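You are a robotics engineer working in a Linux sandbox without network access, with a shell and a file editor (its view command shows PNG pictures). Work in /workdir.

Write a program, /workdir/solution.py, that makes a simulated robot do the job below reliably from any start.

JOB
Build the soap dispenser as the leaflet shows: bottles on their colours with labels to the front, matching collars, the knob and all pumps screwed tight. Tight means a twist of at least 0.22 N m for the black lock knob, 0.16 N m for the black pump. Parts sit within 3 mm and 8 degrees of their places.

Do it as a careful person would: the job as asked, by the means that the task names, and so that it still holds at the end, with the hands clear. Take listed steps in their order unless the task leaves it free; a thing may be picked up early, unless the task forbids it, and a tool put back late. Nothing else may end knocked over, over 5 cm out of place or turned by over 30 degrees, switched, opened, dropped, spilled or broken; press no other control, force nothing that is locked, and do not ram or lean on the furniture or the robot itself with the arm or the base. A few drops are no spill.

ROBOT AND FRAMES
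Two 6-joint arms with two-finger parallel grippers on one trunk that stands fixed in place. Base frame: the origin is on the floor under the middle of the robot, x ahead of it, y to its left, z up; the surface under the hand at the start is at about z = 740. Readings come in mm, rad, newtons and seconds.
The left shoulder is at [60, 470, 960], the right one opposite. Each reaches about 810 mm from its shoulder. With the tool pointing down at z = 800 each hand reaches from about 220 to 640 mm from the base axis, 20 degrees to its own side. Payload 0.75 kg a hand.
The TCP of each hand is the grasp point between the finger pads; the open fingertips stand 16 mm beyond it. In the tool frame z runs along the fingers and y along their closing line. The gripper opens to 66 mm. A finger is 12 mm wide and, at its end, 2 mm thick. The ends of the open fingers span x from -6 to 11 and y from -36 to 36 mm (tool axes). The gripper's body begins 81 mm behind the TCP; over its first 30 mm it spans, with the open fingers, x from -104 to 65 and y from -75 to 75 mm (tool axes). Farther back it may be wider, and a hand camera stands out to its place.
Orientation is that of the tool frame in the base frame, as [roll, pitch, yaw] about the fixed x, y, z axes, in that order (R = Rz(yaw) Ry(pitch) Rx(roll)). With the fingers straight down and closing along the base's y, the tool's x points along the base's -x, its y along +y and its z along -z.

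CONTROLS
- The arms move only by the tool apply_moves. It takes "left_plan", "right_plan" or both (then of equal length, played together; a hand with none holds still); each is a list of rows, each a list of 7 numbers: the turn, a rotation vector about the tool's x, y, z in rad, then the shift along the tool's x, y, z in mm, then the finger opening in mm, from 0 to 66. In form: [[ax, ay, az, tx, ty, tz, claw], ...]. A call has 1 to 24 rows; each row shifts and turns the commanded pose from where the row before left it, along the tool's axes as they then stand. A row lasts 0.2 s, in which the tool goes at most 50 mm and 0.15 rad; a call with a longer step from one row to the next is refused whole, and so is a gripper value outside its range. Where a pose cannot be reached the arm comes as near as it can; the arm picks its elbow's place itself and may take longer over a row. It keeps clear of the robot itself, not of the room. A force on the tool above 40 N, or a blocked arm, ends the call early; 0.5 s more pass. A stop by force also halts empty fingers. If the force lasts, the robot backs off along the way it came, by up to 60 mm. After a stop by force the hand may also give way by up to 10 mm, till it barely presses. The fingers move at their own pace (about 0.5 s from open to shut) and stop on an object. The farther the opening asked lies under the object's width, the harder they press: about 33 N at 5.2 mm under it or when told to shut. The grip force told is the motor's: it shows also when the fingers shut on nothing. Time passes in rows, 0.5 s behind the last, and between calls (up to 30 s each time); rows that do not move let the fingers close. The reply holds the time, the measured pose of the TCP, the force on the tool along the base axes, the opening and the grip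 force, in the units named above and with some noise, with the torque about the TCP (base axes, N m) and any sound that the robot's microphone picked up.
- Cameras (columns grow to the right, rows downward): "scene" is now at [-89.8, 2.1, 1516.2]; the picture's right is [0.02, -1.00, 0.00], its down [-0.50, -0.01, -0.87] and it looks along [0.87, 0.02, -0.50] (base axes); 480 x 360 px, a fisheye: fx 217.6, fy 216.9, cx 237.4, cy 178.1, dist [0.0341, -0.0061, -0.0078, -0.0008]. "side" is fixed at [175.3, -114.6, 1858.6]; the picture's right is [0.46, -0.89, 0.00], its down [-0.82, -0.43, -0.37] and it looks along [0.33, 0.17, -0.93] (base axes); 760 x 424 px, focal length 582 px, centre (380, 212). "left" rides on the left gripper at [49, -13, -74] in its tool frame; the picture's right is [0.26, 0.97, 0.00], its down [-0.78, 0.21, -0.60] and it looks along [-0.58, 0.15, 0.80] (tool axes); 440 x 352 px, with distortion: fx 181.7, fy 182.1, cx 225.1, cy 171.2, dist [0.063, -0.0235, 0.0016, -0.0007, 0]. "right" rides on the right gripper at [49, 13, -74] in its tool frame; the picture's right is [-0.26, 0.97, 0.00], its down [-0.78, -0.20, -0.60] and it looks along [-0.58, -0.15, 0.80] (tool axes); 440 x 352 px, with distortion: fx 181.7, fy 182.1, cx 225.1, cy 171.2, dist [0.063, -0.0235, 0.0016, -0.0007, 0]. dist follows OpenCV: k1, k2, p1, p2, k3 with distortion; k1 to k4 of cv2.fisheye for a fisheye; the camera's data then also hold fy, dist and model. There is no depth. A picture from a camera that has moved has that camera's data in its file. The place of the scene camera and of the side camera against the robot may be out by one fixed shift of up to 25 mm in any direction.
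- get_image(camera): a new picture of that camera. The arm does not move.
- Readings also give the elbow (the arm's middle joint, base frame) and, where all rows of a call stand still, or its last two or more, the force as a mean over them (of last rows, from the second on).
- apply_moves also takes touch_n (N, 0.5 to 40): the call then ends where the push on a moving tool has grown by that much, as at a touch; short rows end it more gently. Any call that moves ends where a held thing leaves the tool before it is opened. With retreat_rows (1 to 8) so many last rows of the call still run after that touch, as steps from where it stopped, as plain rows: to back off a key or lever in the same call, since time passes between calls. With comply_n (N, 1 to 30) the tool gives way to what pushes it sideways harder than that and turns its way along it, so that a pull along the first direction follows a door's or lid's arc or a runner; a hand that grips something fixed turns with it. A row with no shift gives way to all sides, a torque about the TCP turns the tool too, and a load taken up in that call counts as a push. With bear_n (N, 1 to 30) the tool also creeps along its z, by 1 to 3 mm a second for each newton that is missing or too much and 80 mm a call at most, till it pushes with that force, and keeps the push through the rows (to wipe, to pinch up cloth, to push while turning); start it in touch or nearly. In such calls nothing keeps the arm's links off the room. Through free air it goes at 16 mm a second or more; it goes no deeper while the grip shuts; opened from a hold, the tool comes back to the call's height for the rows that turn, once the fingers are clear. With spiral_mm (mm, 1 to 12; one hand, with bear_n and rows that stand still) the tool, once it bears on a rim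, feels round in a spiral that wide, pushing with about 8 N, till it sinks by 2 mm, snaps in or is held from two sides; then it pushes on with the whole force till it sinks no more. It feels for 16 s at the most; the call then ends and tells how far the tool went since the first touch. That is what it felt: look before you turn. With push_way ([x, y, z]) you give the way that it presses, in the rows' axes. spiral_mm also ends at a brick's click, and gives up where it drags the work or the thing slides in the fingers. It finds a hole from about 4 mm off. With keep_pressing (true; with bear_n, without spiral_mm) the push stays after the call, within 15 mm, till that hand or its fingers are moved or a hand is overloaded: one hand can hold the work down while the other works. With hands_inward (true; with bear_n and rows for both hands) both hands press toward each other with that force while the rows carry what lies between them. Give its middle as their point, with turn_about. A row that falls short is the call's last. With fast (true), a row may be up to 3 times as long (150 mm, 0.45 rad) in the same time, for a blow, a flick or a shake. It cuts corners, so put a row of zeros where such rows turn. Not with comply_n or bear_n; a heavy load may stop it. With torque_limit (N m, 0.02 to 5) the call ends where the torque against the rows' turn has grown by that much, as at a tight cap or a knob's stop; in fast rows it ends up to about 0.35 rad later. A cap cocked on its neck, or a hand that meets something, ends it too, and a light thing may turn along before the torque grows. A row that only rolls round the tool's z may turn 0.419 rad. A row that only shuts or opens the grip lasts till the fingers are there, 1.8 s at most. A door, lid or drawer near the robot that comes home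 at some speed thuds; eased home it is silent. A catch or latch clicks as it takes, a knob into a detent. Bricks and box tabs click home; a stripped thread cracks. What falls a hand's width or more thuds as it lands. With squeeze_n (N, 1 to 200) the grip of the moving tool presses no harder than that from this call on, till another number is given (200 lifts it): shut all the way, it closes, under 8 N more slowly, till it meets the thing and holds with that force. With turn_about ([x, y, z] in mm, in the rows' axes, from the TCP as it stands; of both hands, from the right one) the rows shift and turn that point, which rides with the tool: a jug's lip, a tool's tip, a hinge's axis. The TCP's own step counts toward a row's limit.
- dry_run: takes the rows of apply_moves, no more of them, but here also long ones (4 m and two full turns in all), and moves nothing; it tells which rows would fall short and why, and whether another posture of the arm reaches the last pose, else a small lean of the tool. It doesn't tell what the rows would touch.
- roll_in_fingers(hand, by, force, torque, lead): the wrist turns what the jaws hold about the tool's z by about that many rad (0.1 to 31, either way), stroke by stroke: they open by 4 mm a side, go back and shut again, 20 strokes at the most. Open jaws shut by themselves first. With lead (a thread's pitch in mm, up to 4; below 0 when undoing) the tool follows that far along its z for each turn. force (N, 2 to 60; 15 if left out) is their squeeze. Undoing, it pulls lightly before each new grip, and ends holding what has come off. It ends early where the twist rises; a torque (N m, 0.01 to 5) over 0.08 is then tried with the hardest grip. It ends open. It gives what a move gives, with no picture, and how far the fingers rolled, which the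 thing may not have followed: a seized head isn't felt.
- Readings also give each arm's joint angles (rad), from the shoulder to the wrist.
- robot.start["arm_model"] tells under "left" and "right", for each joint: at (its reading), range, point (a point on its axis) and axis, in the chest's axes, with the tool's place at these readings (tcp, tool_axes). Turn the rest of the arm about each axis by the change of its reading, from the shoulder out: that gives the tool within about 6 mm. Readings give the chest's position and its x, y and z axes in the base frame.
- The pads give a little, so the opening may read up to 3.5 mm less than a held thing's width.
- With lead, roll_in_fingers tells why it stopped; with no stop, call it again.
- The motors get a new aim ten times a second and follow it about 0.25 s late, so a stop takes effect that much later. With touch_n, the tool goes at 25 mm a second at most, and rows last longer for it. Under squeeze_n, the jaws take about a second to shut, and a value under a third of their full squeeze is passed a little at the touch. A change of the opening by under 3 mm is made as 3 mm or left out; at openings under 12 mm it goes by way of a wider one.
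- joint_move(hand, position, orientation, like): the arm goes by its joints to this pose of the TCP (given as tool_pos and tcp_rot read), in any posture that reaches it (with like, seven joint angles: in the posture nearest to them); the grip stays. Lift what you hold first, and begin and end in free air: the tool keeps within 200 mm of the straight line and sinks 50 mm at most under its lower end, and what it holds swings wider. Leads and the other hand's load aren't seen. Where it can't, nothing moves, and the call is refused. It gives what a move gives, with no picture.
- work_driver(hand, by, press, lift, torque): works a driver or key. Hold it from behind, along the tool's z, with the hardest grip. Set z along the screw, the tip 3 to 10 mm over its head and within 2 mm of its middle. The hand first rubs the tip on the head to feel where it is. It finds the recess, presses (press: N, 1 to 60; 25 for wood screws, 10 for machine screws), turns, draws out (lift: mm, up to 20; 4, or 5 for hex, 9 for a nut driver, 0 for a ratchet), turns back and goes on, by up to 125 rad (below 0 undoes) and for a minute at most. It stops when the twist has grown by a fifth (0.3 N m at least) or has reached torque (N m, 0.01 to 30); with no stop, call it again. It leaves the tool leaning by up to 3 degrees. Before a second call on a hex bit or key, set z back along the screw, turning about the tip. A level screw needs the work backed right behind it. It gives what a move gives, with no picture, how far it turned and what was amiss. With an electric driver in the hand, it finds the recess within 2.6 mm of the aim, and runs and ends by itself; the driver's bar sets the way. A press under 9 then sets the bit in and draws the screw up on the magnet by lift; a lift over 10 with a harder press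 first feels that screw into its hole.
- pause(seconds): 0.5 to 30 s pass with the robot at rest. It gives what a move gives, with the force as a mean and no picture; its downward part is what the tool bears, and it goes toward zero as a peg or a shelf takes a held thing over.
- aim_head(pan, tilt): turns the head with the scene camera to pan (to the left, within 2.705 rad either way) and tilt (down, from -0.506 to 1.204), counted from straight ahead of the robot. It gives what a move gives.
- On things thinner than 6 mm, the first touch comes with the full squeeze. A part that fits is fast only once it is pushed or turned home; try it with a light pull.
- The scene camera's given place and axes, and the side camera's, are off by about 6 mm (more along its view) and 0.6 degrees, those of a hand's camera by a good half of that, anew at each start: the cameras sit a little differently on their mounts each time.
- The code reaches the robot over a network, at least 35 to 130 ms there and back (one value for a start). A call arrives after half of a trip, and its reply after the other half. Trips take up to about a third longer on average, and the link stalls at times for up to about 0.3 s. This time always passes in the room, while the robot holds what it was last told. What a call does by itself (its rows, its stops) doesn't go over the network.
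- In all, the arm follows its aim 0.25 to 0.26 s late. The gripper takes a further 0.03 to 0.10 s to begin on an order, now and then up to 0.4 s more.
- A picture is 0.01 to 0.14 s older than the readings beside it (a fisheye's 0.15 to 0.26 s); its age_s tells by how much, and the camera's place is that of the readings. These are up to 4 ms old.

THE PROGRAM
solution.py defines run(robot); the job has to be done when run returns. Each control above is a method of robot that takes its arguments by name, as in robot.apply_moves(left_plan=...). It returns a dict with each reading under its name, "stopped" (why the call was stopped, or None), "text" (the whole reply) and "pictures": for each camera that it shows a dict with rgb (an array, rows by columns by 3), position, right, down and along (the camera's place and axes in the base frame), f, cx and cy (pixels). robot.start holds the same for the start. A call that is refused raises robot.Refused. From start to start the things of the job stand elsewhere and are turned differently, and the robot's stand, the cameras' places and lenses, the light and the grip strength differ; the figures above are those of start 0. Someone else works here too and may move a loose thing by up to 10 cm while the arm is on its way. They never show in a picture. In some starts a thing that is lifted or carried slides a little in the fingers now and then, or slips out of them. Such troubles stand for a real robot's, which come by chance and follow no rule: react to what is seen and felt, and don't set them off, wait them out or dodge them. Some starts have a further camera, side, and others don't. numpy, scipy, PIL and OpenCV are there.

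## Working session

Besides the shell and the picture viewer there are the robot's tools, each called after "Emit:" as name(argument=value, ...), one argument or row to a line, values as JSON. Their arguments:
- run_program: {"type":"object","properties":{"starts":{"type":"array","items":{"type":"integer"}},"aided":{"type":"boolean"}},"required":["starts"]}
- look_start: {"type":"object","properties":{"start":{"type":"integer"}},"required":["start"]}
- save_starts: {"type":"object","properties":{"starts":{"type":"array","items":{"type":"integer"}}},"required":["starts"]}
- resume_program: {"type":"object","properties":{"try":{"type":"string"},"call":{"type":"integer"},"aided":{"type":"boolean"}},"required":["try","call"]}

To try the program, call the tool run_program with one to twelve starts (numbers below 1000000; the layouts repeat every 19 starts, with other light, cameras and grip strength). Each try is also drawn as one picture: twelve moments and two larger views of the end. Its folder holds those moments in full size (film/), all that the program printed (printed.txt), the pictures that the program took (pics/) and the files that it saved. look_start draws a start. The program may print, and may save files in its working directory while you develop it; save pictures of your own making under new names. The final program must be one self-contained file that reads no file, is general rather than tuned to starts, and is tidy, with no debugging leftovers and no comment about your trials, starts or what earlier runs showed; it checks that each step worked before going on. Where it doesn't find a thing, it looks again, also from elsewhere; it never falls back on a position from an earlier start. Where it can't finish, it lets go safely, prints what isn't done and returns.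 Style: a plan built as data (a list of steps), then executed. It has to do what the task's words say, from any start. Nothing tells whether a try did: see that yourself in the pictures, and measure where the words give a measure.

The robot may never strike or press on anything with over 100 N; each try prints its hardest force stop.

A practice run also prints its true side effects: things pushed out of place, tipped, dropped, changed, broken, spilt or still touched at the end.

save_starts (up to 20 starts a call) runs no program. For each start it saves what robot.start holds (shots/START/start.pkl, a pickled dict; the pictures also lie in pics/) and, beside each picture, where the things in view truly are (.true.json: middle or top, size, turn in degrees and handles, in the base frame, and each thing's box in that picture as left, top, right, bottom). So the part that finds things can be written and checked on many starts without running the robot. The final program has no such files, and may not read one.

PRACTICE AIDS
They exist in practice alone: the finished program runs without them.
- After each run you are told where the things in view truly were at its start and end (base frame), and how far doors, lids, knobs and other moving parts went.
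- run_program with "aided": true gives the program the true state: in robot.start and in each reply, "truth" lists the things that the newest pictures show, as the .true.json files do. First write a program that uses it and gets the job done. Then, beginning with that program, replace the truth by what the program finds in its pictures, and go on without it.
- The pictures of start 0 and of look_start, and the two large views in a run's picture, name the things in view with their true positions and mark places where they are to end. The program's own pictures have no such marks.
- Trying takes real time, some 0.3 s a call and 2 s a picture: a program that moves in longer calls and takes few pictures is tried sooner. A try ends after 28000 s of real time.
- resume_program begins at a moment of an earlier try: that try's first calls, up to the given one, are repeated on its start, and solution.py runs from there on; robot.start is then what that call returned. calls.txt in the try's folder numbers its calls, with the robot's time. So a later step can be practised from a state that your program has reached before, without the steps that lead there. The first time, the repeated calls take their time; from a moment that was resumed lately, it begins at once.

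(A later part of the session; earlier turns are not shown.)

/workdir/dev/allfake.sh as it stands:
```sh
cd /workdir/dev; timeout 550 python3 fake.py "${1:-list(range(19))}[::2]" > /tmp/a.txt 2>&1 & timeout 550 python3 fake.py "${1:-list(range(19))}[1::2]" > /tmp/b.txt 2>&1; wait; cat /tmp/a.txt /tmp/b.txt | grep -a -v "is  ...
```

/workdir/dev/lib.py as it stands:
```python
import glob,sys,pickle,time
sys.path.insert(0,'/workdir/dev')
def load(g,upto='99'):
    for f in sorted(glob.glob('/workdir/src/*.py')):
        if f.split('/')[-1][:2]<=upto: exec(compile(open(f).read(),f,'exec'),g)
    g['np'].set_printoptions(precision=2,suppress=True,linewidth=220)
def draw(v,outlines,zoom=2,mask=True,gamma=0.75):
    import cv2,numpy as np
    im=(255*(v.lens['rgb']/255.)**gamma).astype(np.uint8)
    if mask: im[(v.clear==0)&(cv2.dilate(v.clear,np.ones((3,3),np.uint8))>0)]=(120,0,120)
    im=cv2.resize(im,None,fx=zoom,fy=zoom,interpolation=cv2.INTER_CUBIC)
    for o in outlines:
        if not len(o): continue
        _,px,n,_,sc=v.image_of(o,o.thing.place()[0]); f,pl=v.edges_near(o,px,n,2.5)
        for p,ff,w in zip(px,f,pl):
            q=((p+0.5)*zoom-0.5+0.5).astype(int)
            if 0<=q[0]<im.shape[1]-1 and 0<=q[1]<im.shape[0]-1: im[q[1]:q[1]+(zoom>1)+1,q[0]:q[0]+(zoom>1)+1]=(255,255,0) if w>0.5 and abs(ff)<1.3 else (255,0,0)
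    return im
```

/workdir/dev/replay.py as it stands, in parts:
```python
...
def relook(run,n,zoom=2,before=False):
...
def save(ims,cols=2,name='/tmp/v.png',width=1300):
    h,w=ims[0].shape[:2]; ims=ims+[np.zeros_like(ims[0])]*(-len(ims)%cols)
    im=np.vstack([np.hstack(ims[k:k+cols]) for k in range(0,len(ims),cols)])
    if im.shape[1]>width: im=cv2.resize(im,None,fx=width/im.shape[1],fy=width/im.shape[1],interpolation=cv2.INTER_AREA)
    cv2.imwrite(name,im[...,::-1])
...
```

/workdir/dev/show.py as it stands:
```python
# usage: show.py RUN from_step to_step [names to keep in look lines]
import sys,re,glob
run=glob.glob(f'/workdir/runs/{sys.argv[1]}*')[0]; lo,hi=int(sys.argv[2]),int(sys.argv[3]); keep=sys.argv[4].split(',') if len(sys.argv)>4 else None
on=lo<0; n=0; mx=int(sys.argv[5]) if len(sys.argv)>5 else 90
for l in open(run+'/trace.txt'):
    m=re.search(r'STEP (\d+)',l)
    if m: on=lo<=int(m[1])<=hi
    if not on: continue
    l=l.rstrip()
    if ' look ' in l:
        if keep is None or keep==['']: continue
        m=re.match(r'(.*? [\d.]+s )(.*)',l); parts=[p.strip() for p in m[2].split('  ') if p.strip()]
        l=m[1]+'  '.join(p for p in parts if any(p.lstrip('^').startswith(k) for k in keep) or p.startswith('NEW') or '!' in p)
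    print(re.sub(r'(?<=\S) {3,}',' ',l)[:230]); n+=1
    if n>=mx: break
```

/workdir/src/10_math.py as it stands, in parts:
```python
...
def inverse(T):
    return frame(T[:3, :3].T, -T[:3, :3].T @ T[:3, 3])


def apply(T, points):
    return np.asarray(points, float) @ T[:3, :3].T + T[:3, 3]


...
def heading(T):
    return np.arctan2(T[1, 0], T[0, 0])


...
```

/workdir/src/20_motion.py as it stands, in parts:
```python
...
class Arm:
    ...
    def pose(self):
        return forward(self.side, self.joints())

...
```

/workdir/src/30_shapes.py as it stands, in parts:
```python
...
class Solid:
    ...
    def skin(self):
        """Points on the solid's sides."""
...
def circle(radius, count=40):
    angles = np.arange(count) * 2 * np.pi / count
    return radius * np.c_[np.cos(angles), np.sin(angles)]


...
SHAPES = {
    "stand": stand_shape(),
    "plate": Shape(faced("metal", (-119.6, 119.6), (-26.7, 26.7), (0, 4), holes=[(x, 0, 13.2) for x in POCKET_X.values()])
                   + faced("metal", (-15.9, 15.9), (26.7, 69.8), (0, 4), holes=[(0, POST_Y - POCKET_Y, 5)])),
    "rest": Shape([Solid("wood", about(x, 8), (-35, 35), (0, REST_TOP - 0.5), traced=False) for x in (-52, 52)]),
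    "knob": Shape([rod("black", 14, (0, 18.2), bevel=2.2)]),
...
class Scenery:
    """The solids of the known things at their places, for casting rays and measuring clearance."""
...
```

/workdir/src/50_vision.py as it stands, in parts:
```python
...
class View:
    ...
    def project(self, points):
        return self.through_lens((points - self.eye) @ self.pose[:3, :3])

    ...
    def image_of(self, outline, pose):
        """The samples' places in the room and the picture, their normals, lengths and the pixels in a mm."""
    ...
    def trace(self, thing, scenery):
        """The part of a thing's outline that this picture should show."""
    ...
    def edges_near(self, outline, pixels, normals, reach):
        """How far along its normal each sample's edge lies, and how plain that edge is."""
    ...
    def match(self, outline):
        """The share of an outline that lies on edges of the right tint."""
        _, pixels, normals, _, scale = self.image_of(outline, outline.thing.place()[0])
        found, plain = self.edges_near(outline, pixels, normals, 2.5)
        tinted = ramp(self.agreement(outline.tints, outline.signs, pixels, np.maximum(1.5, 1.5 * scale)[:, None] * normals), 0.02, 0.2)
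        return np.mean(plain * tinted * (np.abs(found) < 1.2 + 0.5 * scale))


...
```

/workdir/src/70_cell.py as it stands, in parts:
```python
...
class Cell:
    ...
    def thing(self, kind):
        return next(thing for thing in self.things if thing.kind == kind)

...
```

```bash
cd /workdir; grep -i plate runs/014_start4/printed.txt | cut -c1-200 | head -24; grep -i plate runs/015_start4/printed.txt | cut -c1-200 | head -12; grep -l -i "plate" dev/*.py; grep -n -i "plate" dev/m[1-9].py dev/mech.py | cut -c1-260 | head -20
```

```text
lock plate [280.0, -1.0, 756.0] yaw -87.0 tilt 1 z [753.0, 759.0] rest [256.0, -4.0, 747.0] yaw -86.0 tilt 0 z [740.0, 754.0]
lock plate [280.0, 0.0, 756.0] yaw -87.0 tilt 0 z [754.0, 758.0] rest [256.0, -4.0, 747.0] yaw -86.0 tilt 0 z [740.0, 754.0]
1.5707963267948966 0 [0, 42, 4] lock plate [277.0, -3.0, 822.0] yaw -87.0 tilt 1 z [818.0, 826.0]
    shaken lock plate [282.0, -2.0, 826.0] yaw -87.0 tilt 0 z [824.0, 828.0]
    down lock plate [281.0, 1.0, 756.0] yaw -87.0 tilt 0 z [754.0, 758.0] rest [256.0, -4.0, 747.0] yaw -86.0 tilt 0 z [740.0, 754.0]
1.5707963267948966 0 [0, 41, 8] lock plate [281.0, -1.0, 824.0] yaw -87.0 tilt 0 z [821.0, 827.0]
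    shaken lock plate [282.0, 0.0, 828.0] yaw -87.0 tilt 0 z [825.0, 830.0]
    down lock plate [280.0, 2.0, 756.0] yaw -87.0 tilt 0 z [754.0, 758.0] rest [255.0, -5.0, 747.0] yaw -86.0 tilt 0 z [740.0, 754.0]
1.5707963267948966 0.3 [0, 40, 6] lock plate [281.0, -2.0, 826.0] yaw -88.0 tilt 1 z [823.0, 829.0]
    shaken lock plate [280.0, 3.0, 827.0] yaw -87.0 tilt 0 z [825.0, 830.0]
    down lock plate [280.0, 2.0, 756.0] yaw -88.0 tilt 0 z [754.0, 758.0] rest [255.0, -6.0, 747.0] yaw -86.0 tilt 0 z [740.0, 754.0]
1.5707963267948966 0.55 [0, 40, 6] lock plate [280.0, 0.0, 824.0] yaw -88.0 tilt 1 z [820.0, 828.0]
    shaken lock plate [278.0, 2.0, 823.0] yaw -88.0 tilt 1 z [820.0, 827.0]
    down lock plate [279.0, 2.0, 756.0] yaw -88.0 tilt 0 z [754.0, 758.0] rest [254.0, -7.0, 747.0] yaw -86.0 tilt 0 z [740.0, 754.0]
3.141592653589793 0 [27, 0, 12] lock plate [278.0, 0.0, 823.0] yaw -88.0 tilt 1 z [819.0, 826.0]
    shaken lock plate [277.0, -2.0, 822.0] yaw -88.0 tilt 0 z [820.0, 825.0]
    down lock plate [280.0, 2.0, 756.0] yaw -88.0 tilt 0 z [754.0, 758.0] rest [255.0, -6.0, 747.0] yaw -86.0 tilt 0 z [740.0, 754.0]
3.141592653589793 0 [27, 0, 5] lock plate [280.0, -2.0, 806.0] yaw -88.0 tilt 2 z [800.0, 813.0]
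    shaken lock plate [280.0, 3.0, 830.0] yaw -87.0 tilt 0 z [827.0, 832.0]
    down lock plate [281.0, 5.0, 756.0] yaw -87.0 tilt 0 z [754.0, 758.0] rest [254.0, -9.0, 747.0] yaw -85.0 tilt 0 z [740.0, 754.0]
3.141592653589793 0.4 [32, 0, 7] lock plate [281.0, 3.0, 823.0] yaw -88.0 tilt 0 z [820.0, 825.0]
    shaken lock plate [281.0, 3.0, 825.0] yaw -88.0 tilt 0 z [822.0, 827.0]
    down lock plate [281.0, 6.0, 756.0] yaw -87.0 tilt 0 z [754.0, 758.0] rest [254.0, -9.0, 747.0] yaw -85.0 tilt 0 z [740.0, 754.0]
lock plate [235.0, -10.0, 777.0] yaw -87.0 tilt 1 z [774.0, 781.0]
lock plate [238.0, -7.0, 903.0] yaw -88.0 tilt 0 z [900.0, 905.0]
lock plate [382.0, -30.0, 895.0] yaw -86.0 tilt 0 z [893.0, 897.0]
  align lock plate [382.0, -30.0, 895.0] yaw -86.0 tilt 0 z [893.0, 897.0] err [ 0.5  2.1 -9. ] 0.9999999999999887
  align lock plate [383.0, -28.0, 886.0] yaw -84.0 tilt 0 z [883.0, 889.0] err [-0.6  0.9  0. ] -0.9999999999999887
  align lock plate [382.0, -28.0, 886.0] yaw -85.0 tilt 1 z [883.0, 890.0] err [0.5 0.5 0. ] 0.0
lock plate [381.0, -28.0, 876.0] yaw -86.0 tilt 0 z [874.0, 878.0]
lock plate [382.0, -27.0, 871.0] yaw -86.0 tilt 1 z [867.0, 874.0]
lock plate [381.0, -27.0, 863.0] yaw -86.0 tilt 1 z [860.0, 866.0]
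lock plate [382.0, -27.0, 858.0] yaw -86.0 tilt 1 z [854.0, 861.0]
lock plate [382.0, -27.0, 853.0] yaw -86.0 tilt 1 z [850.0, 857.0]
lock plate [382.0, -28.0, 852.0] yaw -86.0 tilt 0 z [850.0, 854.0] 42
dev/c1.py
dev/e1.py
dev/e3.py
dev/fake.py
dev/m3.py
dev/m4.py
dev/mech.py
dev/snap.py
dev/t3.py
dev/t4.py
dev/tr.py
dev/m3.py:11:        P=k.F('lock plate')@frame(p=off); D=S@frame(p=[0,-16,110])
dev/m3.py:13:        a.grip(50); jgo(a,frame(pointing(0),[260,-200,960])); jgo(a,lifted(g,150)); print(to(a,lifted(g,30)),to(a,g)); a.grip(0); st(a,'grip'); a.go(shifted(g,[25,0,25]),8); st(a,'lift'); print(k.tell('lock plate')); k.pic('right','held')
dev/m3.py:14:        a.go(shifted(g,[25,0,145])); print(k.tell('lock plate')); jgo(a,lifted(D@G,42)); k.pic('right','over');k.pic('side'); print(k.tell('lock plate'))
dev/m3.py:15:        align(k,a,'lock plate',D,34,off=off); k.pic('right','near'); print('calls',k.n)
dev/m3.py:18:            a.go(lifted(g,dz),3,free=False); st(a,'down'); print(k.tell('lock plate'))
dev/m3.py:19:            if a.pose()[2,3]-g[2,3]-dz>4 and dz>-35: wiggle(a,lifted(g,dz),0,1.5); st(a,'wiggle'); print(k.tell('lock plate'))
dev/m3.py:21:        release(a,50); back(a,40); print(k.tell('lock plate'),k.n); k.pic('right','placed')
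dev/m4.py:6:        PF=lambda: k.F('lock plate')@frame(p=off)
dev/m4.py:9:        a.go(shifted(g,[75,0,-4]),5,free=False); st(a); print(k.tell('lock plate'),k.tell('rest')); release(a,50); back(a,30); print(k.tell('lock plate'),k.tell('rest'))
dev/m4.py:11:            g=PF()@frame(pointing(yaw,lean),p); a.grip(w); jgo(a,lifted(g,40)); to(a,lifted(g,20)); to(a,g); k.pic('right','pre'); a.grip(0); st(a,'grip'); a.go(lifted(g,70),15); st(a,'up'); print(yaw,lean,p,k.tell('lock plate')); k.pic('right','h
dev/m4.py:12:            a.go(shifted(g,[0,-40,70]),40); a.go(lifted(g,70),40); print('    shaken',k.tell('lock plate'))
dev/m4.py:13:            a.go(lifted(g,15),15); to(a,lifted(g,3)); a.go(lifted(g,-2),free=False); release(a,w); a.go(lifted(a.pose(),40)); print('    down',k.tell('lock plate'),k.tell('rest'))
dev/mech.py:41:        dy=wrap(heading(D)-heading(B)) if 'bottle' in name or 'plate' in name or 'gel' in name or 'sham' in name or 'cond' in name else 0
```

```bash
cd /workdir/dev; cat > t6.py <<'E'
import os; os.environ['OMP_NUM_THREADS']='1'
from lib import *; load(globals(),'99')
W=pickle.load(open('worlds.pkl','rb'))
for n in range(19):
    o=[]
    for k,T,r in W[n]:
        sk=apply(T,SHAPES[k].skin)
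        if k=='plate': o.append(f"plate {T[0,3]:.0f},{T[1,3]:.0f} yaw {np.degrees(heading(T)):.0f} minx {sk[:,0].min():.0f}")
        elif k=='stand': o.insert(0,f"stand {T[0,3]:.0f},{T[1,3]:.0f} yaw {np.degrees(heading(T)):.0f}")
        elif k not in('leaflet','rest','rack') and sk[:,0].min()<215: o.append(f"{k} minx {sk[:,0].min():.0f}")
    print(n,' | '.join(o))
E
python3 t6.py; cat worlds.py | head -40; bash allfake.sh
```

```text
0 stand 512,19 yaw 83 | plate 337,1 yaw -94 minx 302
1 stand 455,-144 yaw 82 | plate 255,-157 yaw -93 minx 222
2 stand 407,-165 yaw -96 | plate 221,-214 yaw -86 minx 186 | orange collar minx 195
3 stand 475,-101 yaw -106 | plate 268,-52 yaw -71 minx 203
4 stand 407,-18 yaw -85 | plate 191,-9 yaw -87 minx 158 | orange collar minx 213
5 stand 443,-40 yaw -99 | plate 258,-58 yaw -80 minx 211
6 stand 481,-41 yaw -98 | plate 261,-97 yaw -105 minx 204
7 stand 481,-57 yaw -95 | plate 304,2 yaw -100 minx 257
8 stand 389,-99 yaw -87 | plate 225,-93 yaw -92 minx 194
9 stand 409,-41 yaw 102 | plate 207,-93 yaw -95 minx 170 | orange collar minx 198
10 stand 435,-26 yaw -87 | plate 259,-60 yaw -85 minx 222
11 stand 479,-132 yaw -84 | plate 258,-177 yaw -77 minx 205
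12 stand 490,-27 yaw -91 | plate 303,51 yaw -88 minx 272
13 stand 501,-40 yaw -102 | plate 292,-21 yaw -87 minx 259
14 stand 512,-39 yaw -86 | plate 287,-9 yaw -95 minx 250
15 stand 473,-81 yaw 88 | plate 240,-119 yaw -81 minx 195
16 stand 473,-94 yaw -104 | plate 272,-59 yaw -95 minx 235
17 stand 538,-5 yaw -96 | plate 347,18 yaw -84 minx 308
18 stand 519,-20 yaw 70 | plate 308,1 yaw -90 minx 282
import fake
from fake import *
W={}
for n in range(19):
    seen={}
    import json,os
    ts=[t for m in (n,n+19) for L in layout(m).values() for t in L]
    for run in glob.glob(f'/workdir/runs/024_start{n}'):
        ts+=[x for _,r in pickle.load(open(run+'/log.pkl','rb')) for x in r.get('truth') or []]
    out=[]
    for t in ts:
        k,T=true_pose(t)
        if k not in SHAPES or any(k==o[0] and norm(np.array(t['centre'])-o[3]['centre'])<25 for o in out): continue
        if k=='pump' and t['tilt']>45:
            best=None
            T=None
        out.append([k,T,k=='pump' and t['tilt']<45,t])
    print(n,sorted(k for k,*_ in out if k in('pump','rack','leaflet','rest','knob')),len(out),[ (o[3]['centre'],o[3]['yaw'],o[3]['foot_top_z']) for o in out if o[1] is None],[(o[3]['centre'],o[3]['yaw']) for o in out if o[0]=='rack'])
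    W[n]=out
pickle.dump(W,open('/workdir/dev/worlds_raw.pkl','wb'))
     10 While trying to set a pump into the orange bottle: no hand can bring the pump to its place.
Giving up: it was not possible to set a pump into the orange bottle. 
0 orbo:L4.8/0.0* orbo:L1.6/0.8 grbo:L3.8/0.0* grbo:L0.6/0.6 blbo:L0.4/0.4 pl:L4.9/0.0* pl:L0.5/0.4 kn:R1.3/0.5 [L lean 0.45 span 2.5] orco:L5.3/0.2* orco:R1.1/0.4 grco:L1.8/0.5 blco:L0.6/0.4 pu:R5.3/-1.1 [L lean 0.45 span 2.5] pu:R2.6/-0.9 [L lean 0.75 span 2.0] | t 883 calls 464 pics 128 plan 8.4s
2 blbo:R1.6/0.6 grbo:R0.2/0.2 orbo:L1.6/0.6 pl:R1.6/0.1 kn:R1.2/0.4 [R lean 0.0 span 5.6] blco:R0.2/0.0 grco:L4.3/0.2* grco:R0.7/0.0 orco:R0.4/0.2 pu:R0.1/0.0 [R lean 0.0 span 5.6] pu:R0.0/0.0 [R lean 0.0 span 5.6] pu:R0.0/0.0 [R lean 0.0 span 5.6] | t 588 calls 304 pics 105 plan 9.0s
4 blbo:L3.9/0.0* blbo:L0.7/0.6 grbo:L0.2/0.2 orbo:L0.1/0.0 pl:R7.9/0.0 kn:R0.4/0.4 [R lean 0.3 span 2.6] blco:L1.6/0.5 grco:L0.4/0.2 orco:L0.6/-0.3 pu:R1.2/0.5 [L lean 0.0 span 5.6] pu:R1.0/0.3 [R lean 0.0 span 5.6] pu:R0.0/0.0 [R lean 0.0 span 5.6] | t 712 calls 353 pics 114 plan 2.8s
6 blbo:L2.7/0.8 grbo:L0.7/0.6 orbo:L3.7/0.2* orbo:L0.3/0.2 pl:R1.9/0.4 kn:R0.5/0.4 [R lean 0.6 span 2.3] blco:R1.6/0.5 grco:L1.5/0.5 orco:L0.5/-0.3 pu:R1.6/0.7 [L lean 0.3 span 2.5] pu:R1.2/0.5 [R lean 0.3 span 2.6] pu:R1.0/1.0 [R lean 0.0 span 5.6] | t 849 calls 441 pics 125 plan 3.5s
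     10 While trying to set a pump into the blue bottle: no hand can bring the pump to its place.
Giving up: it was not possible to set a pump into the blue bottle. 
8 blbo:L2.5/0.8 grbo:L0.6/0.6 orbo:L0.2/0.2 pl:R3.0/0.0 kn:R0.7/0.0 [R lean 0.0 span 5.6] blco:R3.3/0.5 grco:L1.5/0.5 orco:L0.5/-0.3 pu:R0.9/0.3 [R lean 0.0 span 5.6] pu:R0.0/0.0 [R lean 0.0 span 5.6] | t 506 calls 281 pics 88 plan 9.1s
10 blbo:L1.1/0.6 grbo:L0.4/0.4 orbo:L0.0/0.0 pl:R1.3/0.3 kn:R0.5/0.4 [R lean 0.45 span 2.5] blco:L2.3/0.5 grco:L0.7/0.4 orco:L0.1/0.0 pu:R1.3/0.5 [L lean 0.0 span 5.6] pu:R1.0/0.3 [R lean 0.0 span 5.6] pu:R0.0/0.0 [R lean 0.0 span 5.6] | t 687 calls 342 pics 109 plan 0.3s
12 blbo:L2.4/0.8 grbo:L0.7/0.6 orbo:L0.2/0.2 pl:R2.3/0.5 kn:R0.6/0.5 [R lean 0.6 span 2.0] blco:L4.6/0.2* blco:R0.8/0.0 grco:L2.2/0.4 orco:L0.4/0.2 pu:R1.8/0.7 [L lean 0.3 span 2.8] pu:R1.2/0.5 [R lean 0.45 span 2.4] pu:R1.3/-0.9 [R lean 0.0 span 5.6] | t 863 calls 446 pics 127 plan 9.7s
14 blbo:L4.7/0.6* blbo:R0.9/0.2 grbo:L1.5/0.6 orbo:L0.4/0.4 pl:R1.6/0.5 kn:R0.6/0.5 [R lean 0.6 span 1.8] blco:L4.6/0.2* blco:R0.9/0.2 grco:L1.8/0.5 orco:L0.6/0.4 pu:R1.6/0.7 [L lean 0.6 span 2.6] pu:R1.2/0.5 [R lean 0.45 span 2.3] pu:R1.2/1.0 [R lean 0.0 span 5.6] | t 912 calls 485 pics 136 plan 8.7s
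16 blbo:L4.2/0.0* blbo:R0.9/0.2 grbo:R2.0/0.6 orbo:L1.3/0.4 pl:R0.9/0.2 kn:R0.3/0.2 [R lean 0.0 span 5.4] blco:R1.3/0.4 grco:L2.8/0.5 orco:L0.6/0.4 pu:R1.2/0.5 [R lean 0.75 span 2.4] pu:R0.2/0.3 [R lean 0.0 span 5.6] pu:R0.0/0.0 [R lean 0.0 span 5.6] | t 644 calls 339 pics 111 plan 2.8s
18 orbo:L4.5/0.0* orbo:R1.3/0.4 grbo:L4.6/0.0* grbo:L1.1/0.8 blbo:L4.0/0.2* blbo:L0.6/0.6 pl:L7.2/0.2* pl:L4.7/0.4 kn:R1.1/0.4 [R lean 0.6 span 2.3] orco:L4.7/0.2* orco:R1.0/0.2 grco:L2.5/0.5 blco:L0.7/0.5 pu:R3.3/0.9 [L lean 0.75 span 2.0] pu:R1.5/0.7 [R lean 0.75 span 2.0] pu:R3.5/0.9 [R lean 0.0 span 5.4] | t 983 calls 514 pics 148 plan 8.1s
While trying to stand the green bottle on its colour: there is no clear way for the arm.
1 orbo:L4.0/0.0* orbo:R0.8/0.0 grbo:R3.0/0.6 grbo:R0.0/0.0 blbo:L4.1/0.0* blbo:L0.9/0.6 pl:R0.8/0.1 kn:R0.4/0.2 [R lean 0.0 span 5.6] orco:R1.3/0.5 grco:L4.3/0.2* grco:R0.7/0.0 blco:R0.5/0.2 pu:R0.5/0.3 [R lean 0.3 span 2.7] pu:R0.1/0.0 [R lean 0.0 span 5.6] pu:R5.7/1.1 [R lean 0.0 span 5.6] | t 705 calls 364 pics 125 plan 11.2s
3 blbo:L4.1/0.0* blbo:R0.9/0.2 grbo:L1.9/0.8 orbo:L0.7/0.6 pl:R1.0/0.2 kn:R0.2/0.2 [R lean 0.0 span 5.6] blco:L4.3/0.0* blco:R1.0/0.2 grco:L3.5/0.5 orco:L0.7/0.5 pu:R1.2/0.5 [R lean 0.6 span 2.3] pu:R0.2/0.3 [R lean 0.0 span 5.6] pu:R1.0/1.0 [R lean 0.0 span 5.6] | t 673 calls 350 pics 115 plan 11.1s
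5 blbo:L1.2/0.8 grbo:L0.4/0.4 orbo:L0.2/0.2 pl:R1.3/0.3 kn:R0.5/0.4 [R lean 0.3 span 2.6] blco:R2.1/0.5 grco:L1.4/0.4 orco:L0.5/0.2 pu:R1.4/0.5 [L lean 0.0 span 5.6] pu:R1.0/0.3 [R lean 0.0 span 5.6] pu:R2.3/1.1 [R lean 0.0 span 5.6] | t 680 calls 339 pics 109 plan 0.4s
7 blbo:L3.0/0.8 grbo:L3.8/0.0* grbo:L0.6/0.6 orbo:L0.4/0.4 pl:R1.3/0.4 kn:R0.4/0.4 [R lean 0.6 span 2.5] blco:L4.9/0.0* blco:R0.8/0.0 grco:L2.3/0.5 orco:L0.6/0.4 pu:R1.5/0.7 [L lean 0.45 span 2.5] pu:R1.1/0.3 [R lean 0.15 span 2.9] pu:R0.1/0.0 [R lean 0.0 span 5.6] | t 861 calls 439 pics 128 plan 10.8s
     10 While trying to set a pump into the orange bottle: no hand can bring the pump to its place.
Giving up: it was not possible to set a pump into the orange bottle. 
9 orbo:L1.5/0.8 grbo:L2.6/0.6 blbo:L0.1/0.0 pl:R0.9/0.2 kn:R0.2/0.2 [R lean 0.0 span 5.6] orco:L4.4/0.2* orco:R0.7/0.0 grco:L1.5/0.5 blco:L0.3/0.0 pu:R1.3/0.5 [L lean 0.0 span 5.6] pu:R1.0/0.3 [R lean 0.0 span 5.6] | t 553 calls 298 pics 93 plan 10.6s
     10 While trying to set a pump into the blue bottle: no hand can bring the pump to its place.
Giving up: it was not possible to set a pump into the blue bottle. 
11 blbo:L3.9/0.0* blbo:R0.7/0.0 grbo:R2.5/0.8 orbo:L1.6/0.6 pl:R1.2/0.1 kn:R0.5/0.2 [R lean 0.0 span 5.6] blco:R0.9/0.4 grco:L4.4/0.2* grco:R0.7/0.0 orco:L1.4/0.5 pu:R1.0/0.3 [R lean 0.15 span 3.1] pu:R0.2/0.0 [R lean 0.0 span 5.6] | t 614 calls 327 pics 100 plan 10.0s
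13 blbo:L4.3/0.0* blbo:R1.1/0.4 grbo:L1.4/0.6 orbo:L0.4/0.4 pl:R2.3/0.5 kn:R0.6/0.4 [R lean 0.6 span 2.1] blco:L4.6/0.2* blco:R0.9/0.2 grco:L1.5/0.5 orco:L0.6/0.4 pu:R1.7/0.9 [L lean 0.45 span 2.3] pu:R1.2/0.5 [R lean 0.45 span 2.4] pu:R0.2/0.3 [R lean 0.0 span 5.6] | t 902 calls 469 pics 133 plan 8.2s
15 orbo:L3.9/0.0* orbo:R0.7/0.0 grbo:L4.3/0.2* grbo:R0.9/0.2 blbo:L2.4/0.6 pl:R0.8/0.0 kn:R0.1/0.0 [R lean 0.0 span 5.6] orco:L4.3/0.0* orco:R0.7/0.0 grco:L4.4/0.0* grco:R0.9/0.2 blco:L1.3/0.4 pu:R1.4/0.5 [R lean 0.75 span 2.1] pu:R0.3/0.3 [R lean 0.15 span 2.9] pu:R2.7/-0.9 [R lean 0.0 span 5.6] | t 806 calls 412 pics 128 plan 8.7s
     10 While trying to lay the lock plate over the necks: no hand can bring the plate to its place.
Giving up: it was not possible to lay the lock plate over the necks. 
17 blbo:L3.3/0.8 grbo:L0.7/0.6 orbo:L4.0/0.4* orbo:L0.4/0.4 | t 152 calls 90 pics 31 plan 1.7s
```

```bash
cd /workdir/dev; cat > t7.py <<'E'
import os; os.environ['OMP_NUM_THREADS']='1'
from replay import *
import glob
W=pickle.load(open('worlds.pkl','rb'))
def plot(ents,size=420,x0=200,y0=-100,sc=0.9):
    im=np.full((size,size,3),235,np.uint8)
    P=lambda p:(int((y0-p[1])*sc*0.8),int(size-(p[0]-x0)*sc))
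    for k,T in ents:
        for s in SHAPES[k].solids:
            if s.half.min()<0.5: continue
            pts=apply(T,s.skin()); h=cv2.convexHull(np.array([P(p) for p in pts]))
            cv2.polylines(im,[h],True,{'pump':(0,0,0),'rack':(160,100,0),'knob':(200,0,0)}.get(k,(0,0,200)),1)
    return im
ims=[]
for n in range(19):
    ly=[(k,T) for k,T,r in W[n] if k=='pump' and not r]
    if not ly: continue
    im=plot([(k,T) for k,T,r in W[n]],300,200,-100,0.6); cv2.putText(im,str(n),(5,20),0,0.6,(0,0,0)); ims.append(im)
    rack=[T for k,T,r in W[n] if k=='rack'][0]
    print(n,'rack',rack[:2,3].round(),round(np.degrees(heading(rack))),[(T[:3,3].round(),(inverse(rack)@T)[:2,3].round(),(inverse(rack)@T)[:3,2].round(2)) for k,T in ly])
save(ims,4)
E
python3 t7.py; ls ../runs/025_start0/snaps | grep step
```

```text
0 rack [ 535. -323.] -82 [(array([ 486., -205.,  756.]), array([-124.,  -32.]), array([-0.14, -0.99,  0.  ])), (array([ 535., -427.,  756.]), array([103., -15.]), array([-0.39, -0.92,  0.  ]))]
1 rack [ 577. -485.] -100 [(array([ 508., -629.,  756.]), array([153., -43.]), array([-0.28, -0.96,  0.  ]))]
3 rack [ 518. -437.] -100 [(array([ 494., -576.,  756.]), array([141.,   0.]), array([0.96, 0.28, 0.  ]))]
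5 rack [ 549. -390.] -99 [(array([ 545., -549.,  756.]), array([157.,  21.]), array([0.66, 0.75, 0.  ]))]
6 rack [ 499. -374.] -97 [(array([ 462., -539.,  756.]), array([168., -16.]), array([0.97, 0.26, 0.  ]))]
8 rack [ 454. -395.] -87 [(array([ 442., -255.,  756.]), array([-141.,   -4.]), array([-0.62, -0.79,  0.  ]))]
9 rack [ 465. -346.] -69 [(array([ 491., -500.,  756.]), array([153., -31.]), array([-0.73, -0.68,  0.  ]))]
11 rack [ 489. -425.] -76 [(array([ 476., -634.,  756.]), array([200., -63.]), array([-0.63, -0.78,  0.  ]))]
12 rack [ 611. -334.] -117 [(array([ 518., -437.,  756.]), array([134., -36.]), array([-0.24, -0.97,  0.  ]))]
14 rack [ 493. -348.] -104 [(array([ 485., -511.,  756.]), array([160.,  32.]), array([0.53, 0.85, 0.  ]))]
15 rack [ 463. -431.] -89 [(array([ 444., -321.,  756.]), array([-110.,  -17.]), array([-0.03, -1.  ,  0.  ]))]
17 rack [ 517. -297.] -85 [(array([ 510., -470.,  756.]), array([172., -22.]), array([-0.48, -0.87,  0.  ]))]
18 rack [ 618. -326.] -109 [(array([ 551., -445.,  756.]), array([135., -25.]), array([ 0.1 , -0.99,  0.  ]))]
step0.pk
step1.pk
step2.pk
step3.pk
```

View /tmp/v.png

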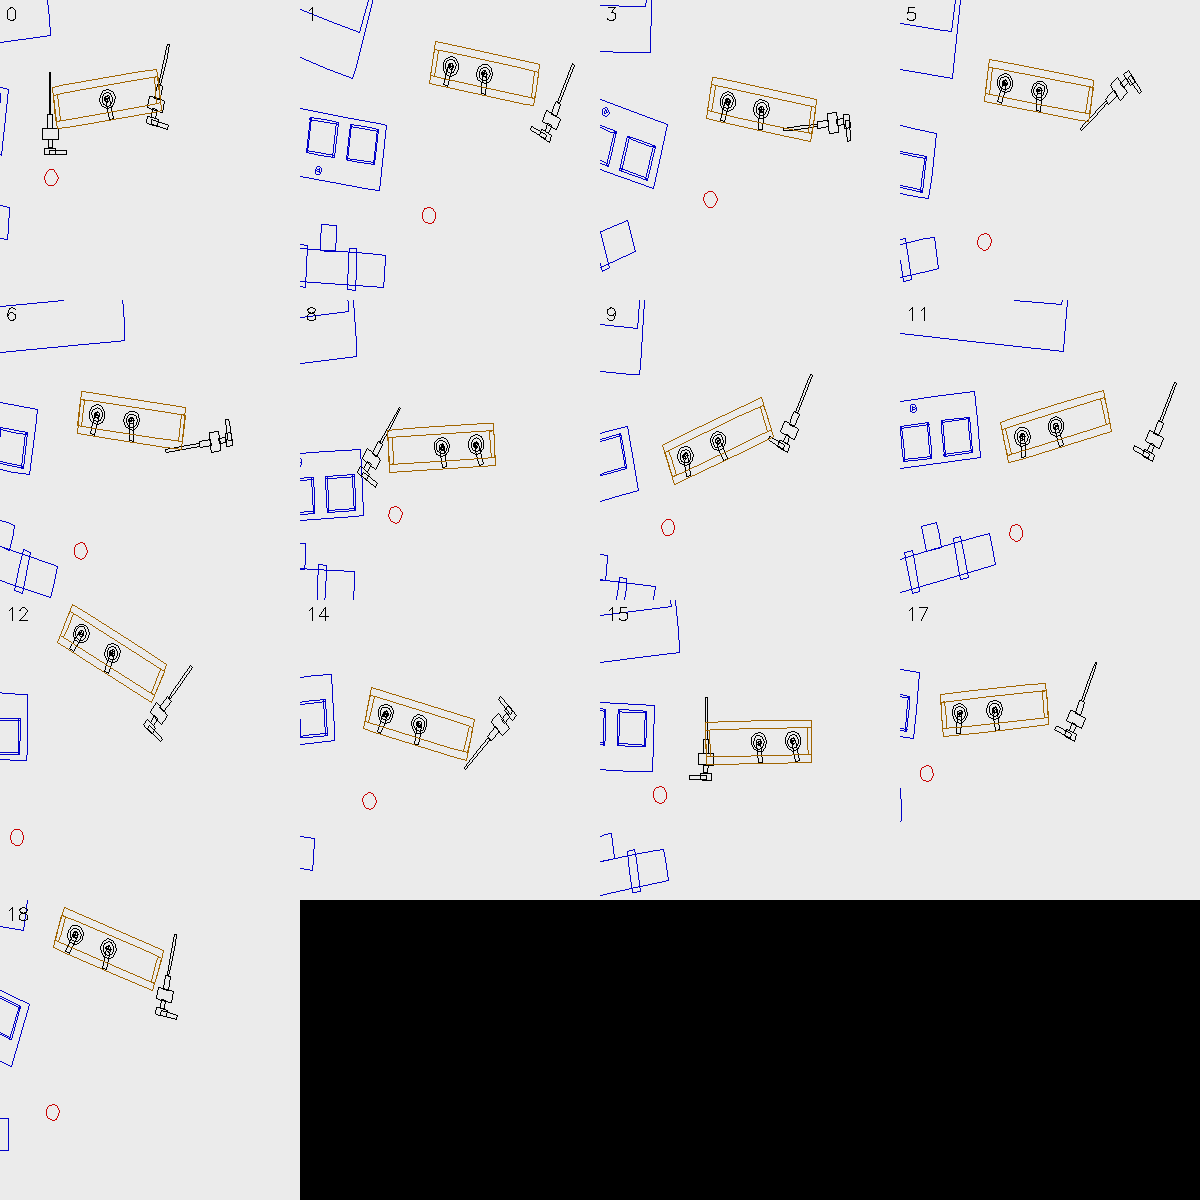

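```bash
cd /workdir/dev; for r in 028_start10 028_start5; do grep -n "NEW" ../runs/$r/trace.txt | cut -c1-100 | head -8; done; grep -h "NEW" ../runs/02[5-8]*/trace.txt | grep -oE "NEW[a-z ]*co[a-z ]* .*" | python3 -c "
import sys,re
for l in sys.stdin:
    new=re.match(r'NEW((?: [a-z]{4})+?) [a-z]{4} \d',l)
    print([m for m in re.findall(r'(..co [\d.]+/\d+ \([^)]*\))',l) if m[:4] in new[1]])
" | head -50
```

```text
1:#6 t18   look r survey 7.3s NEW grco rack 0.92/134 (3,3,-0|2)  grco 0.59/27 (448,-940,0|0)
2:#8 t30   look r survey 8.2s NEW rest plat orco blco knob rack 0.91/77 (8,4,-0|0)  stan 0.97/100 (4
4:#12 t50   look r survey 7.6s NEW pump rack 0.91/77 (8,3,-0|-0)  orbo 0.70/50 (7,3,1|3)  grbo 1.00/
6:#17 t73   look l survey 2.3s NEW orco orbo 0.83/116 (4,4,0|1)  blbo 0.85/116 (4,2,1|-4)  stan 0.97
10:#26 t103   look r survey>seek 4.1s NEW grco pump rack 0.87/131 (8,6,-0|0)  plat 0.62/124 (5,4,-0|
12:#30 t120   look r survey>seek 3.6s NEW grco rack 0.92/114 (8,7,-0|0)  plat 0.65/125 (5,4,-0|0)  g
14:#34 t134   look r survey>seek 2.7s NEW pump rack 0.92/157 (7,6,-0|0)  plat 1.00/154 (5,4,-0|0)  p
213:#348 t598   look l seek 0.7s NEW blco orbo 0.89/49 (4,4,0|2)  stan 0.98/35 (4,5,-0|1)  plat 0.55
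1:#6 t17   look r survey 10.9s NEW grco pump rack 0.96/118 (-9,14,-0|3)  grco 0.52/23 (439,-886,1|0)
2:#8 t31   look r survey 12.1s NEW rest plat orco pump knob rack 0.91/168 (-1,11,-0|2)  orbo 0.91/58
5:#15 t64   look l survey 3.7s NEW blco rack 0.84/68  orbo 0.76/88 (-10,8,1|-3)  grbo 0.85/61 (-6,10
10:#24 t96   look r survey>seek 3.7s NEW pump rack 0.88/242 (4,1,-0|0)  grco 0.54/24 (449,-907,1|0) 
216:#333 t580   look r put>confirm 0.9s NEW blco orbo 0.63/41 (7,-3,0|1)  grbo 0.78/58 (7,-4,0|2)  b
['grco 0.62/16 (2,3,0|0)']
['blco 0.53/30 (1,5,1|0)']
['orco 0.64/38 (-2,6,1|0)']
['blco 0.57/26 (-2,13,1|-0)']
['orco 1.00/70 (-7,5,1|0)', 'grco 1.00/62 (-7,7,1|-0)']
['orco 0.56/18 (-15,-14,1|0)', 'grco 0.73/15 (-16,-8,1|0)', 'blco 0.60/20 (-14,-1,1|-0)']
['orco 0.62/12 (-2,-21,1|0)', 'blco 0.76/10 (-5,-22,1|0)']
['grco 1.00/45 (-1,0,1|0)']
['grco 0.65/17 (5,-0,1|0)']
['orco 0.58/26 (4,2,1|-0)', 'blco 0.64/30 (4,3,1|-0)']
['grco 0.59/27 (449,-939,0|-0)']
['blco 0.63/29 (7,-4,1|-0)']
['orco 1.00/14 (3,4,1|0)']
['grco 0.35/16 (447,-919,0|0)']
['orco 0.66/37 (3,-3,1|-0)', 'grco 0.56/32 (4,-5,1|0)', 'blco 0.85/36 (1,-2,1|-0)']
['grco 0.57/23 (438,-886,1|-0)']
['orco 0.61/23 (-11,4,1|0)', 'blco 0.60/25 (-10,9,1|0)']
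['blco 0.47/60 (7,-1,1|0)']
['blco 0.65/20 (7,-3,1|0)']
['grco 0.52/21 (550,-767,1|0)']
['orco 0.63/38 (-4,11,1|0)']
['blco 1.00/54 (-3,4,1|-0)']
['grco 0.59/27 (448,-943,0|0)']
['blco 0.63/33 (6,-1,1|-0)']
['orco 0.54/28 (8,-4,1|-0)']
['orco 0.71/37 (-0,-1,1|-0)', 'blco 0.83/35 (-1,0,1|-0)']
['grco 1.00/63 (0,-3,1|0)']
['blco 0.51/29 (11,-3,1|0)']
['orco 0.69/36 (1,6,1|-0)', 'grco 0.87/44 (3,5,1|-0)']
['grco 0.59/27 (448,-940,0|0)']
['orco 0.53/33 (2,-5,1|-0)', 'blco 0.73/33 (4,-1,1|0)']
['orco 0.94/16 (2,4,1|0)']
['grco 0.54/24 (444,-946,1|0)']
['grco 0.54/26 (444,-940,1|-0)']
['blco 0.80/49 (3,4,1|-0)']
['blco 0.54/26 (-0,12,1|-0)']
['orco 1.00/70 (-5,4,1|0)', 'grco 1.00/62 (-5,7,1|-0)']
['grco 0.52/23 (439,-886,1|0)']
['orco 0.57/23 (-15,0,1|0)']
['blco 0.41/27 (-7,2,1|0)']
['blco 0.50/42 (3,4,-15|-0 t0:55)']
['blco 0.59/29 (11,-4,1|0)']
['grco 0.41/26 (12,-3,1|0)']
['orco 0.65/36 (1,4,1|0)']
```

```bash
cd /workdir/dev; grep -E "look" ../runs/028_start5/trace.txt | grep -E "co " | grep -E "take|put" | sed -E 's/ +(orbo|grbo|blbo|stan|plat|knob|rack|pump) [0-9.]+\/[0-9]+( \([^)]*\))?//g' | awk -F'#' '$2+0>300' | cut -c1-170 | head -30; python3 show.py 028_start7 6 8 orco,grco,blco 100 | grep -E "look|plan" | cut -c1-170
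```

```text
#302 t537   look r take 0.8s  orco 0.49/77 (8,-2,0|0)  ^blco 0.18/67 (7,-4,-1|-0)
#304 t542   look r put 0.9s  ^blco 0.22/67 (5,-2,-1|0 t1:2)
#308 t545   look r put>aim 0.5s  ^blco 0.50/67 (7,-2,-1|0)
#319 t561   look r put 1.1s  orco 0.40/27 (8,-2,0|0)  ^blco 0.22/59 (5,-1,-3|0 t1:44)
#321 t563   look r put>aim 1.2s  orco 0.48/27 (8,-2,0|-0)  ^blco 0.23/57 (5,-0,-3|-0 t1:44)
#331 t577   look r put>confirm 0.9s  orco 0.50/25 (8,-2,0|0)  blco! 0.23/42 (1,4,-15|-0 t0:55)
#333 t580   look r put>confirm 0.9s NEW blco  orco 0.50/24 (8,-2,0|-0)  blco 0.50/42 (3,4,-15|-0 t0:55)
#417 t701  plan blue collar left cost 4.9 lean 0.20 via [320. 0.]
#421 t725 look l take 0.5s orco 0.80/10 (-2,2,0|-0)  grco 0.50/38 (-1,1,0|-0)  blco 0.64/80 (-1,2,1|-0)
#423 t727 look l take 0.5s grco 0.40/25 (-1,1,0|-0)  blco 0.64/80 (-1,2,1|0)
#428 t732 look l take 0.4s ^blco 0.55/68 (-1,2,0|0)
#428 t732  plan blue collar left cost 5.5 lean 0.22 via [320. 0.]
#431 t747 look l put 0.2s ^blco 0.66/68 (-2,2,-0|-0)
#437 t754 look l put>confirm 0.7s blco 0.65/80 (1,2,-2|0 t0:8)
#437 t754  plan blue collar right cost 0.9 lean 0.00
#442 t768 look r take 1.3s blco 0.74/80 (-2,1,-2|0 t0:8)
#444 t772 look r take 0.3s blco 0.61/80 (-2,1,-2|-0 t0:8)
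#449 t777 look r take 0.4s ^blco 0.48/69 (-4,1,-3|-0 t2:11)
#449 t777  plan blue collar right cost 0.0 lean -0.02
#452 t784 look r put 0.9s orco 0.50/24 (-3,2,0|-0)  ^blco 0.48/67 (-3,0,0|-0 t2:8)
#455 t787 look r put>aim 1.1s orco 0.40/8 (-3,2,0|0)  ^blco 0.46/65 (-2,0,1|-0 t1:6)
#468 t802 look r put>confirm 0.4s orco 0.42/24 (-3,2,0|-0)  grco 0.30/27 (-1,1,0|-0)  blco 0.86/40 (-3,-0,1|0)
#468 t802  plan green collar left cost 2.0 lean 0.55
#472 t815 look l take 0.7s orco 0.52/48 (-3,2,0|0)  grco 0.54/76 (-2,1,0|-0)
#474 t818 look l take 0.5s grco 0.51/79 (-2,1,0|-0)
#480 t824 look l take 0.4s ^grco 0.41/66 (-2,2,-1|0 t2:1)
#480 t824  plan green collar left cost 0.3 lean 0.55
#482 t830 look l put 0.9s ^grco 0.40/65 (-4,2,1|-0)  blco 0.34/17 (-2,1,-0|-0)
#485 t833 look l put>aim 1.4s ^grco 0.40/66 (-3,1,0|0)  blco 0.35/23 (-2,0,-0|0)
#493 t847 look l put>aim 1.4s ^grco 0.31/64 (-3,2,-0|0 t1:2)  blco 0.28/25 (-2,1,-0|0)
#504 t860 look l put>confirm 0.4s grco 0.59/34 (-4,2,1|-0)  blco 0.57/14 (-3,1,-1|-0)
#504 t860  plan orange collar left cost 0.4 lean 0.20
#506 t866 look l take 0.3s orco 0.68/80 (-3,2,0|-0)
#508 t868 look l take 0.4s orco 0.63/80 (-3,2,0|-0)
#512 t872 look l take 0.4s ^orco 0.54/68 (-3,2,-0|-0)
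#512 t872  plan orange collar left cost 1.0 lean 0.21
#514 t877 look l put 1.3s ^orco 0.56/66 (-2,-1,-0|0)  grco 0.65/22 (-2,2,-0|-0)  blco 0.54/13 (-2,1,-1|0)
#516 t879 look l put>aim 0.9s ^orco 0.55/67 (-2,-1,-1|-0)  grco 0.56/20 (-2,2,-0|-0)  blco 0.68/11 (-2,1,-1|-0)
#526 t896 look l put>confirm 1.7s orco 0.87/36 (-2,1,1|0)  grco 0.64/34 (-2,2,-0|0)  blco 0.54/26 (-2,1,-1|0)
```

```bash
cd /workdir/dev; cat > t8.py <<'E'
from replay import *
ims=[]
for run,n,kind in eval(sys.argv[1]):
    cell,k=relook(run,n); v=k['view']; t=cell.thing(kind) if isinstance(kind,str) else cell.things[kind]
    px=v.project(apply(t.pose(),t.shape.skin)); c=(px.max(0)+px.min(0))/2; r=max(np.ptp(px,axis=0).max()*0.75,20)
    raw=v.lens['rgb']; z=300/(2*r); M=np.array([[z,0,150-z*c[0]],[0,z,150-z*c[1]]])
    a=cv2.warpAffine(raw,M,(300,300),flags=cv2.INTER_CUBIC); b=a.copy()
    o=v.trace(t,Scenery(cell.things)); _,p,nrm,_,sc=v.image_of(o,t.pose()); f,pl=v.edges_near(o,p,nrm,2.5)
    for q,ff,pp,s in zip(p,f,pl,sc): cv2.circle(b,tuple((M@np.r_[q,1]).round().astype(int)),1,(255,255,0) if pp>.5 and abs(ff)<1.2+.5*s else (255,0,0),-1)
    ims+=[a,b] if len(sys.argv)<3 else [b]
save(ims,4)
E
python3 t8.py "[('028_start7',423,'blue collar'),('028_start7',428,'blue collar'),('028_start7',472,'green collar'),('028_start7',485,'green collar'),('028_start7',516,'orange collar'),('028_start5',302,'blue collar'),('028_start5',321,'blue collar'),('028_start7',526,'orange collar')]" | cut -c1-60
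```

```text
028_start7 423 0.4s grco 0.40/25 (-1,1,0|-0)  blco 0.64/80 (
028_start7 428 0.4s ^blco 0.55/68 (-1,2,0|0)
028_start7 472 0.6s orco 0.52/48 (-3,2,0|0)  grco 0.54/76 (-
028_start7 485 1.4s rack 0.83/117 (-2,-1,0|-0)  orbo 0.78/27
028_start7 516 0.9s rack 0.72/37 (-2,-1,0|-0)  grbo 0.88/24 
028_start5 302 0.7s orco 0.49/77 (8,-2,0|0)  ^blco 0.18/67 (
028_start5 321 0.9s orbo 0.68/12 (8,-2,0|0)  grbo 0.82/61 (7
028_start7 526 1.4s rack 0.75/76 (-2,-1,0|-0)  orbo 0.63/137
```

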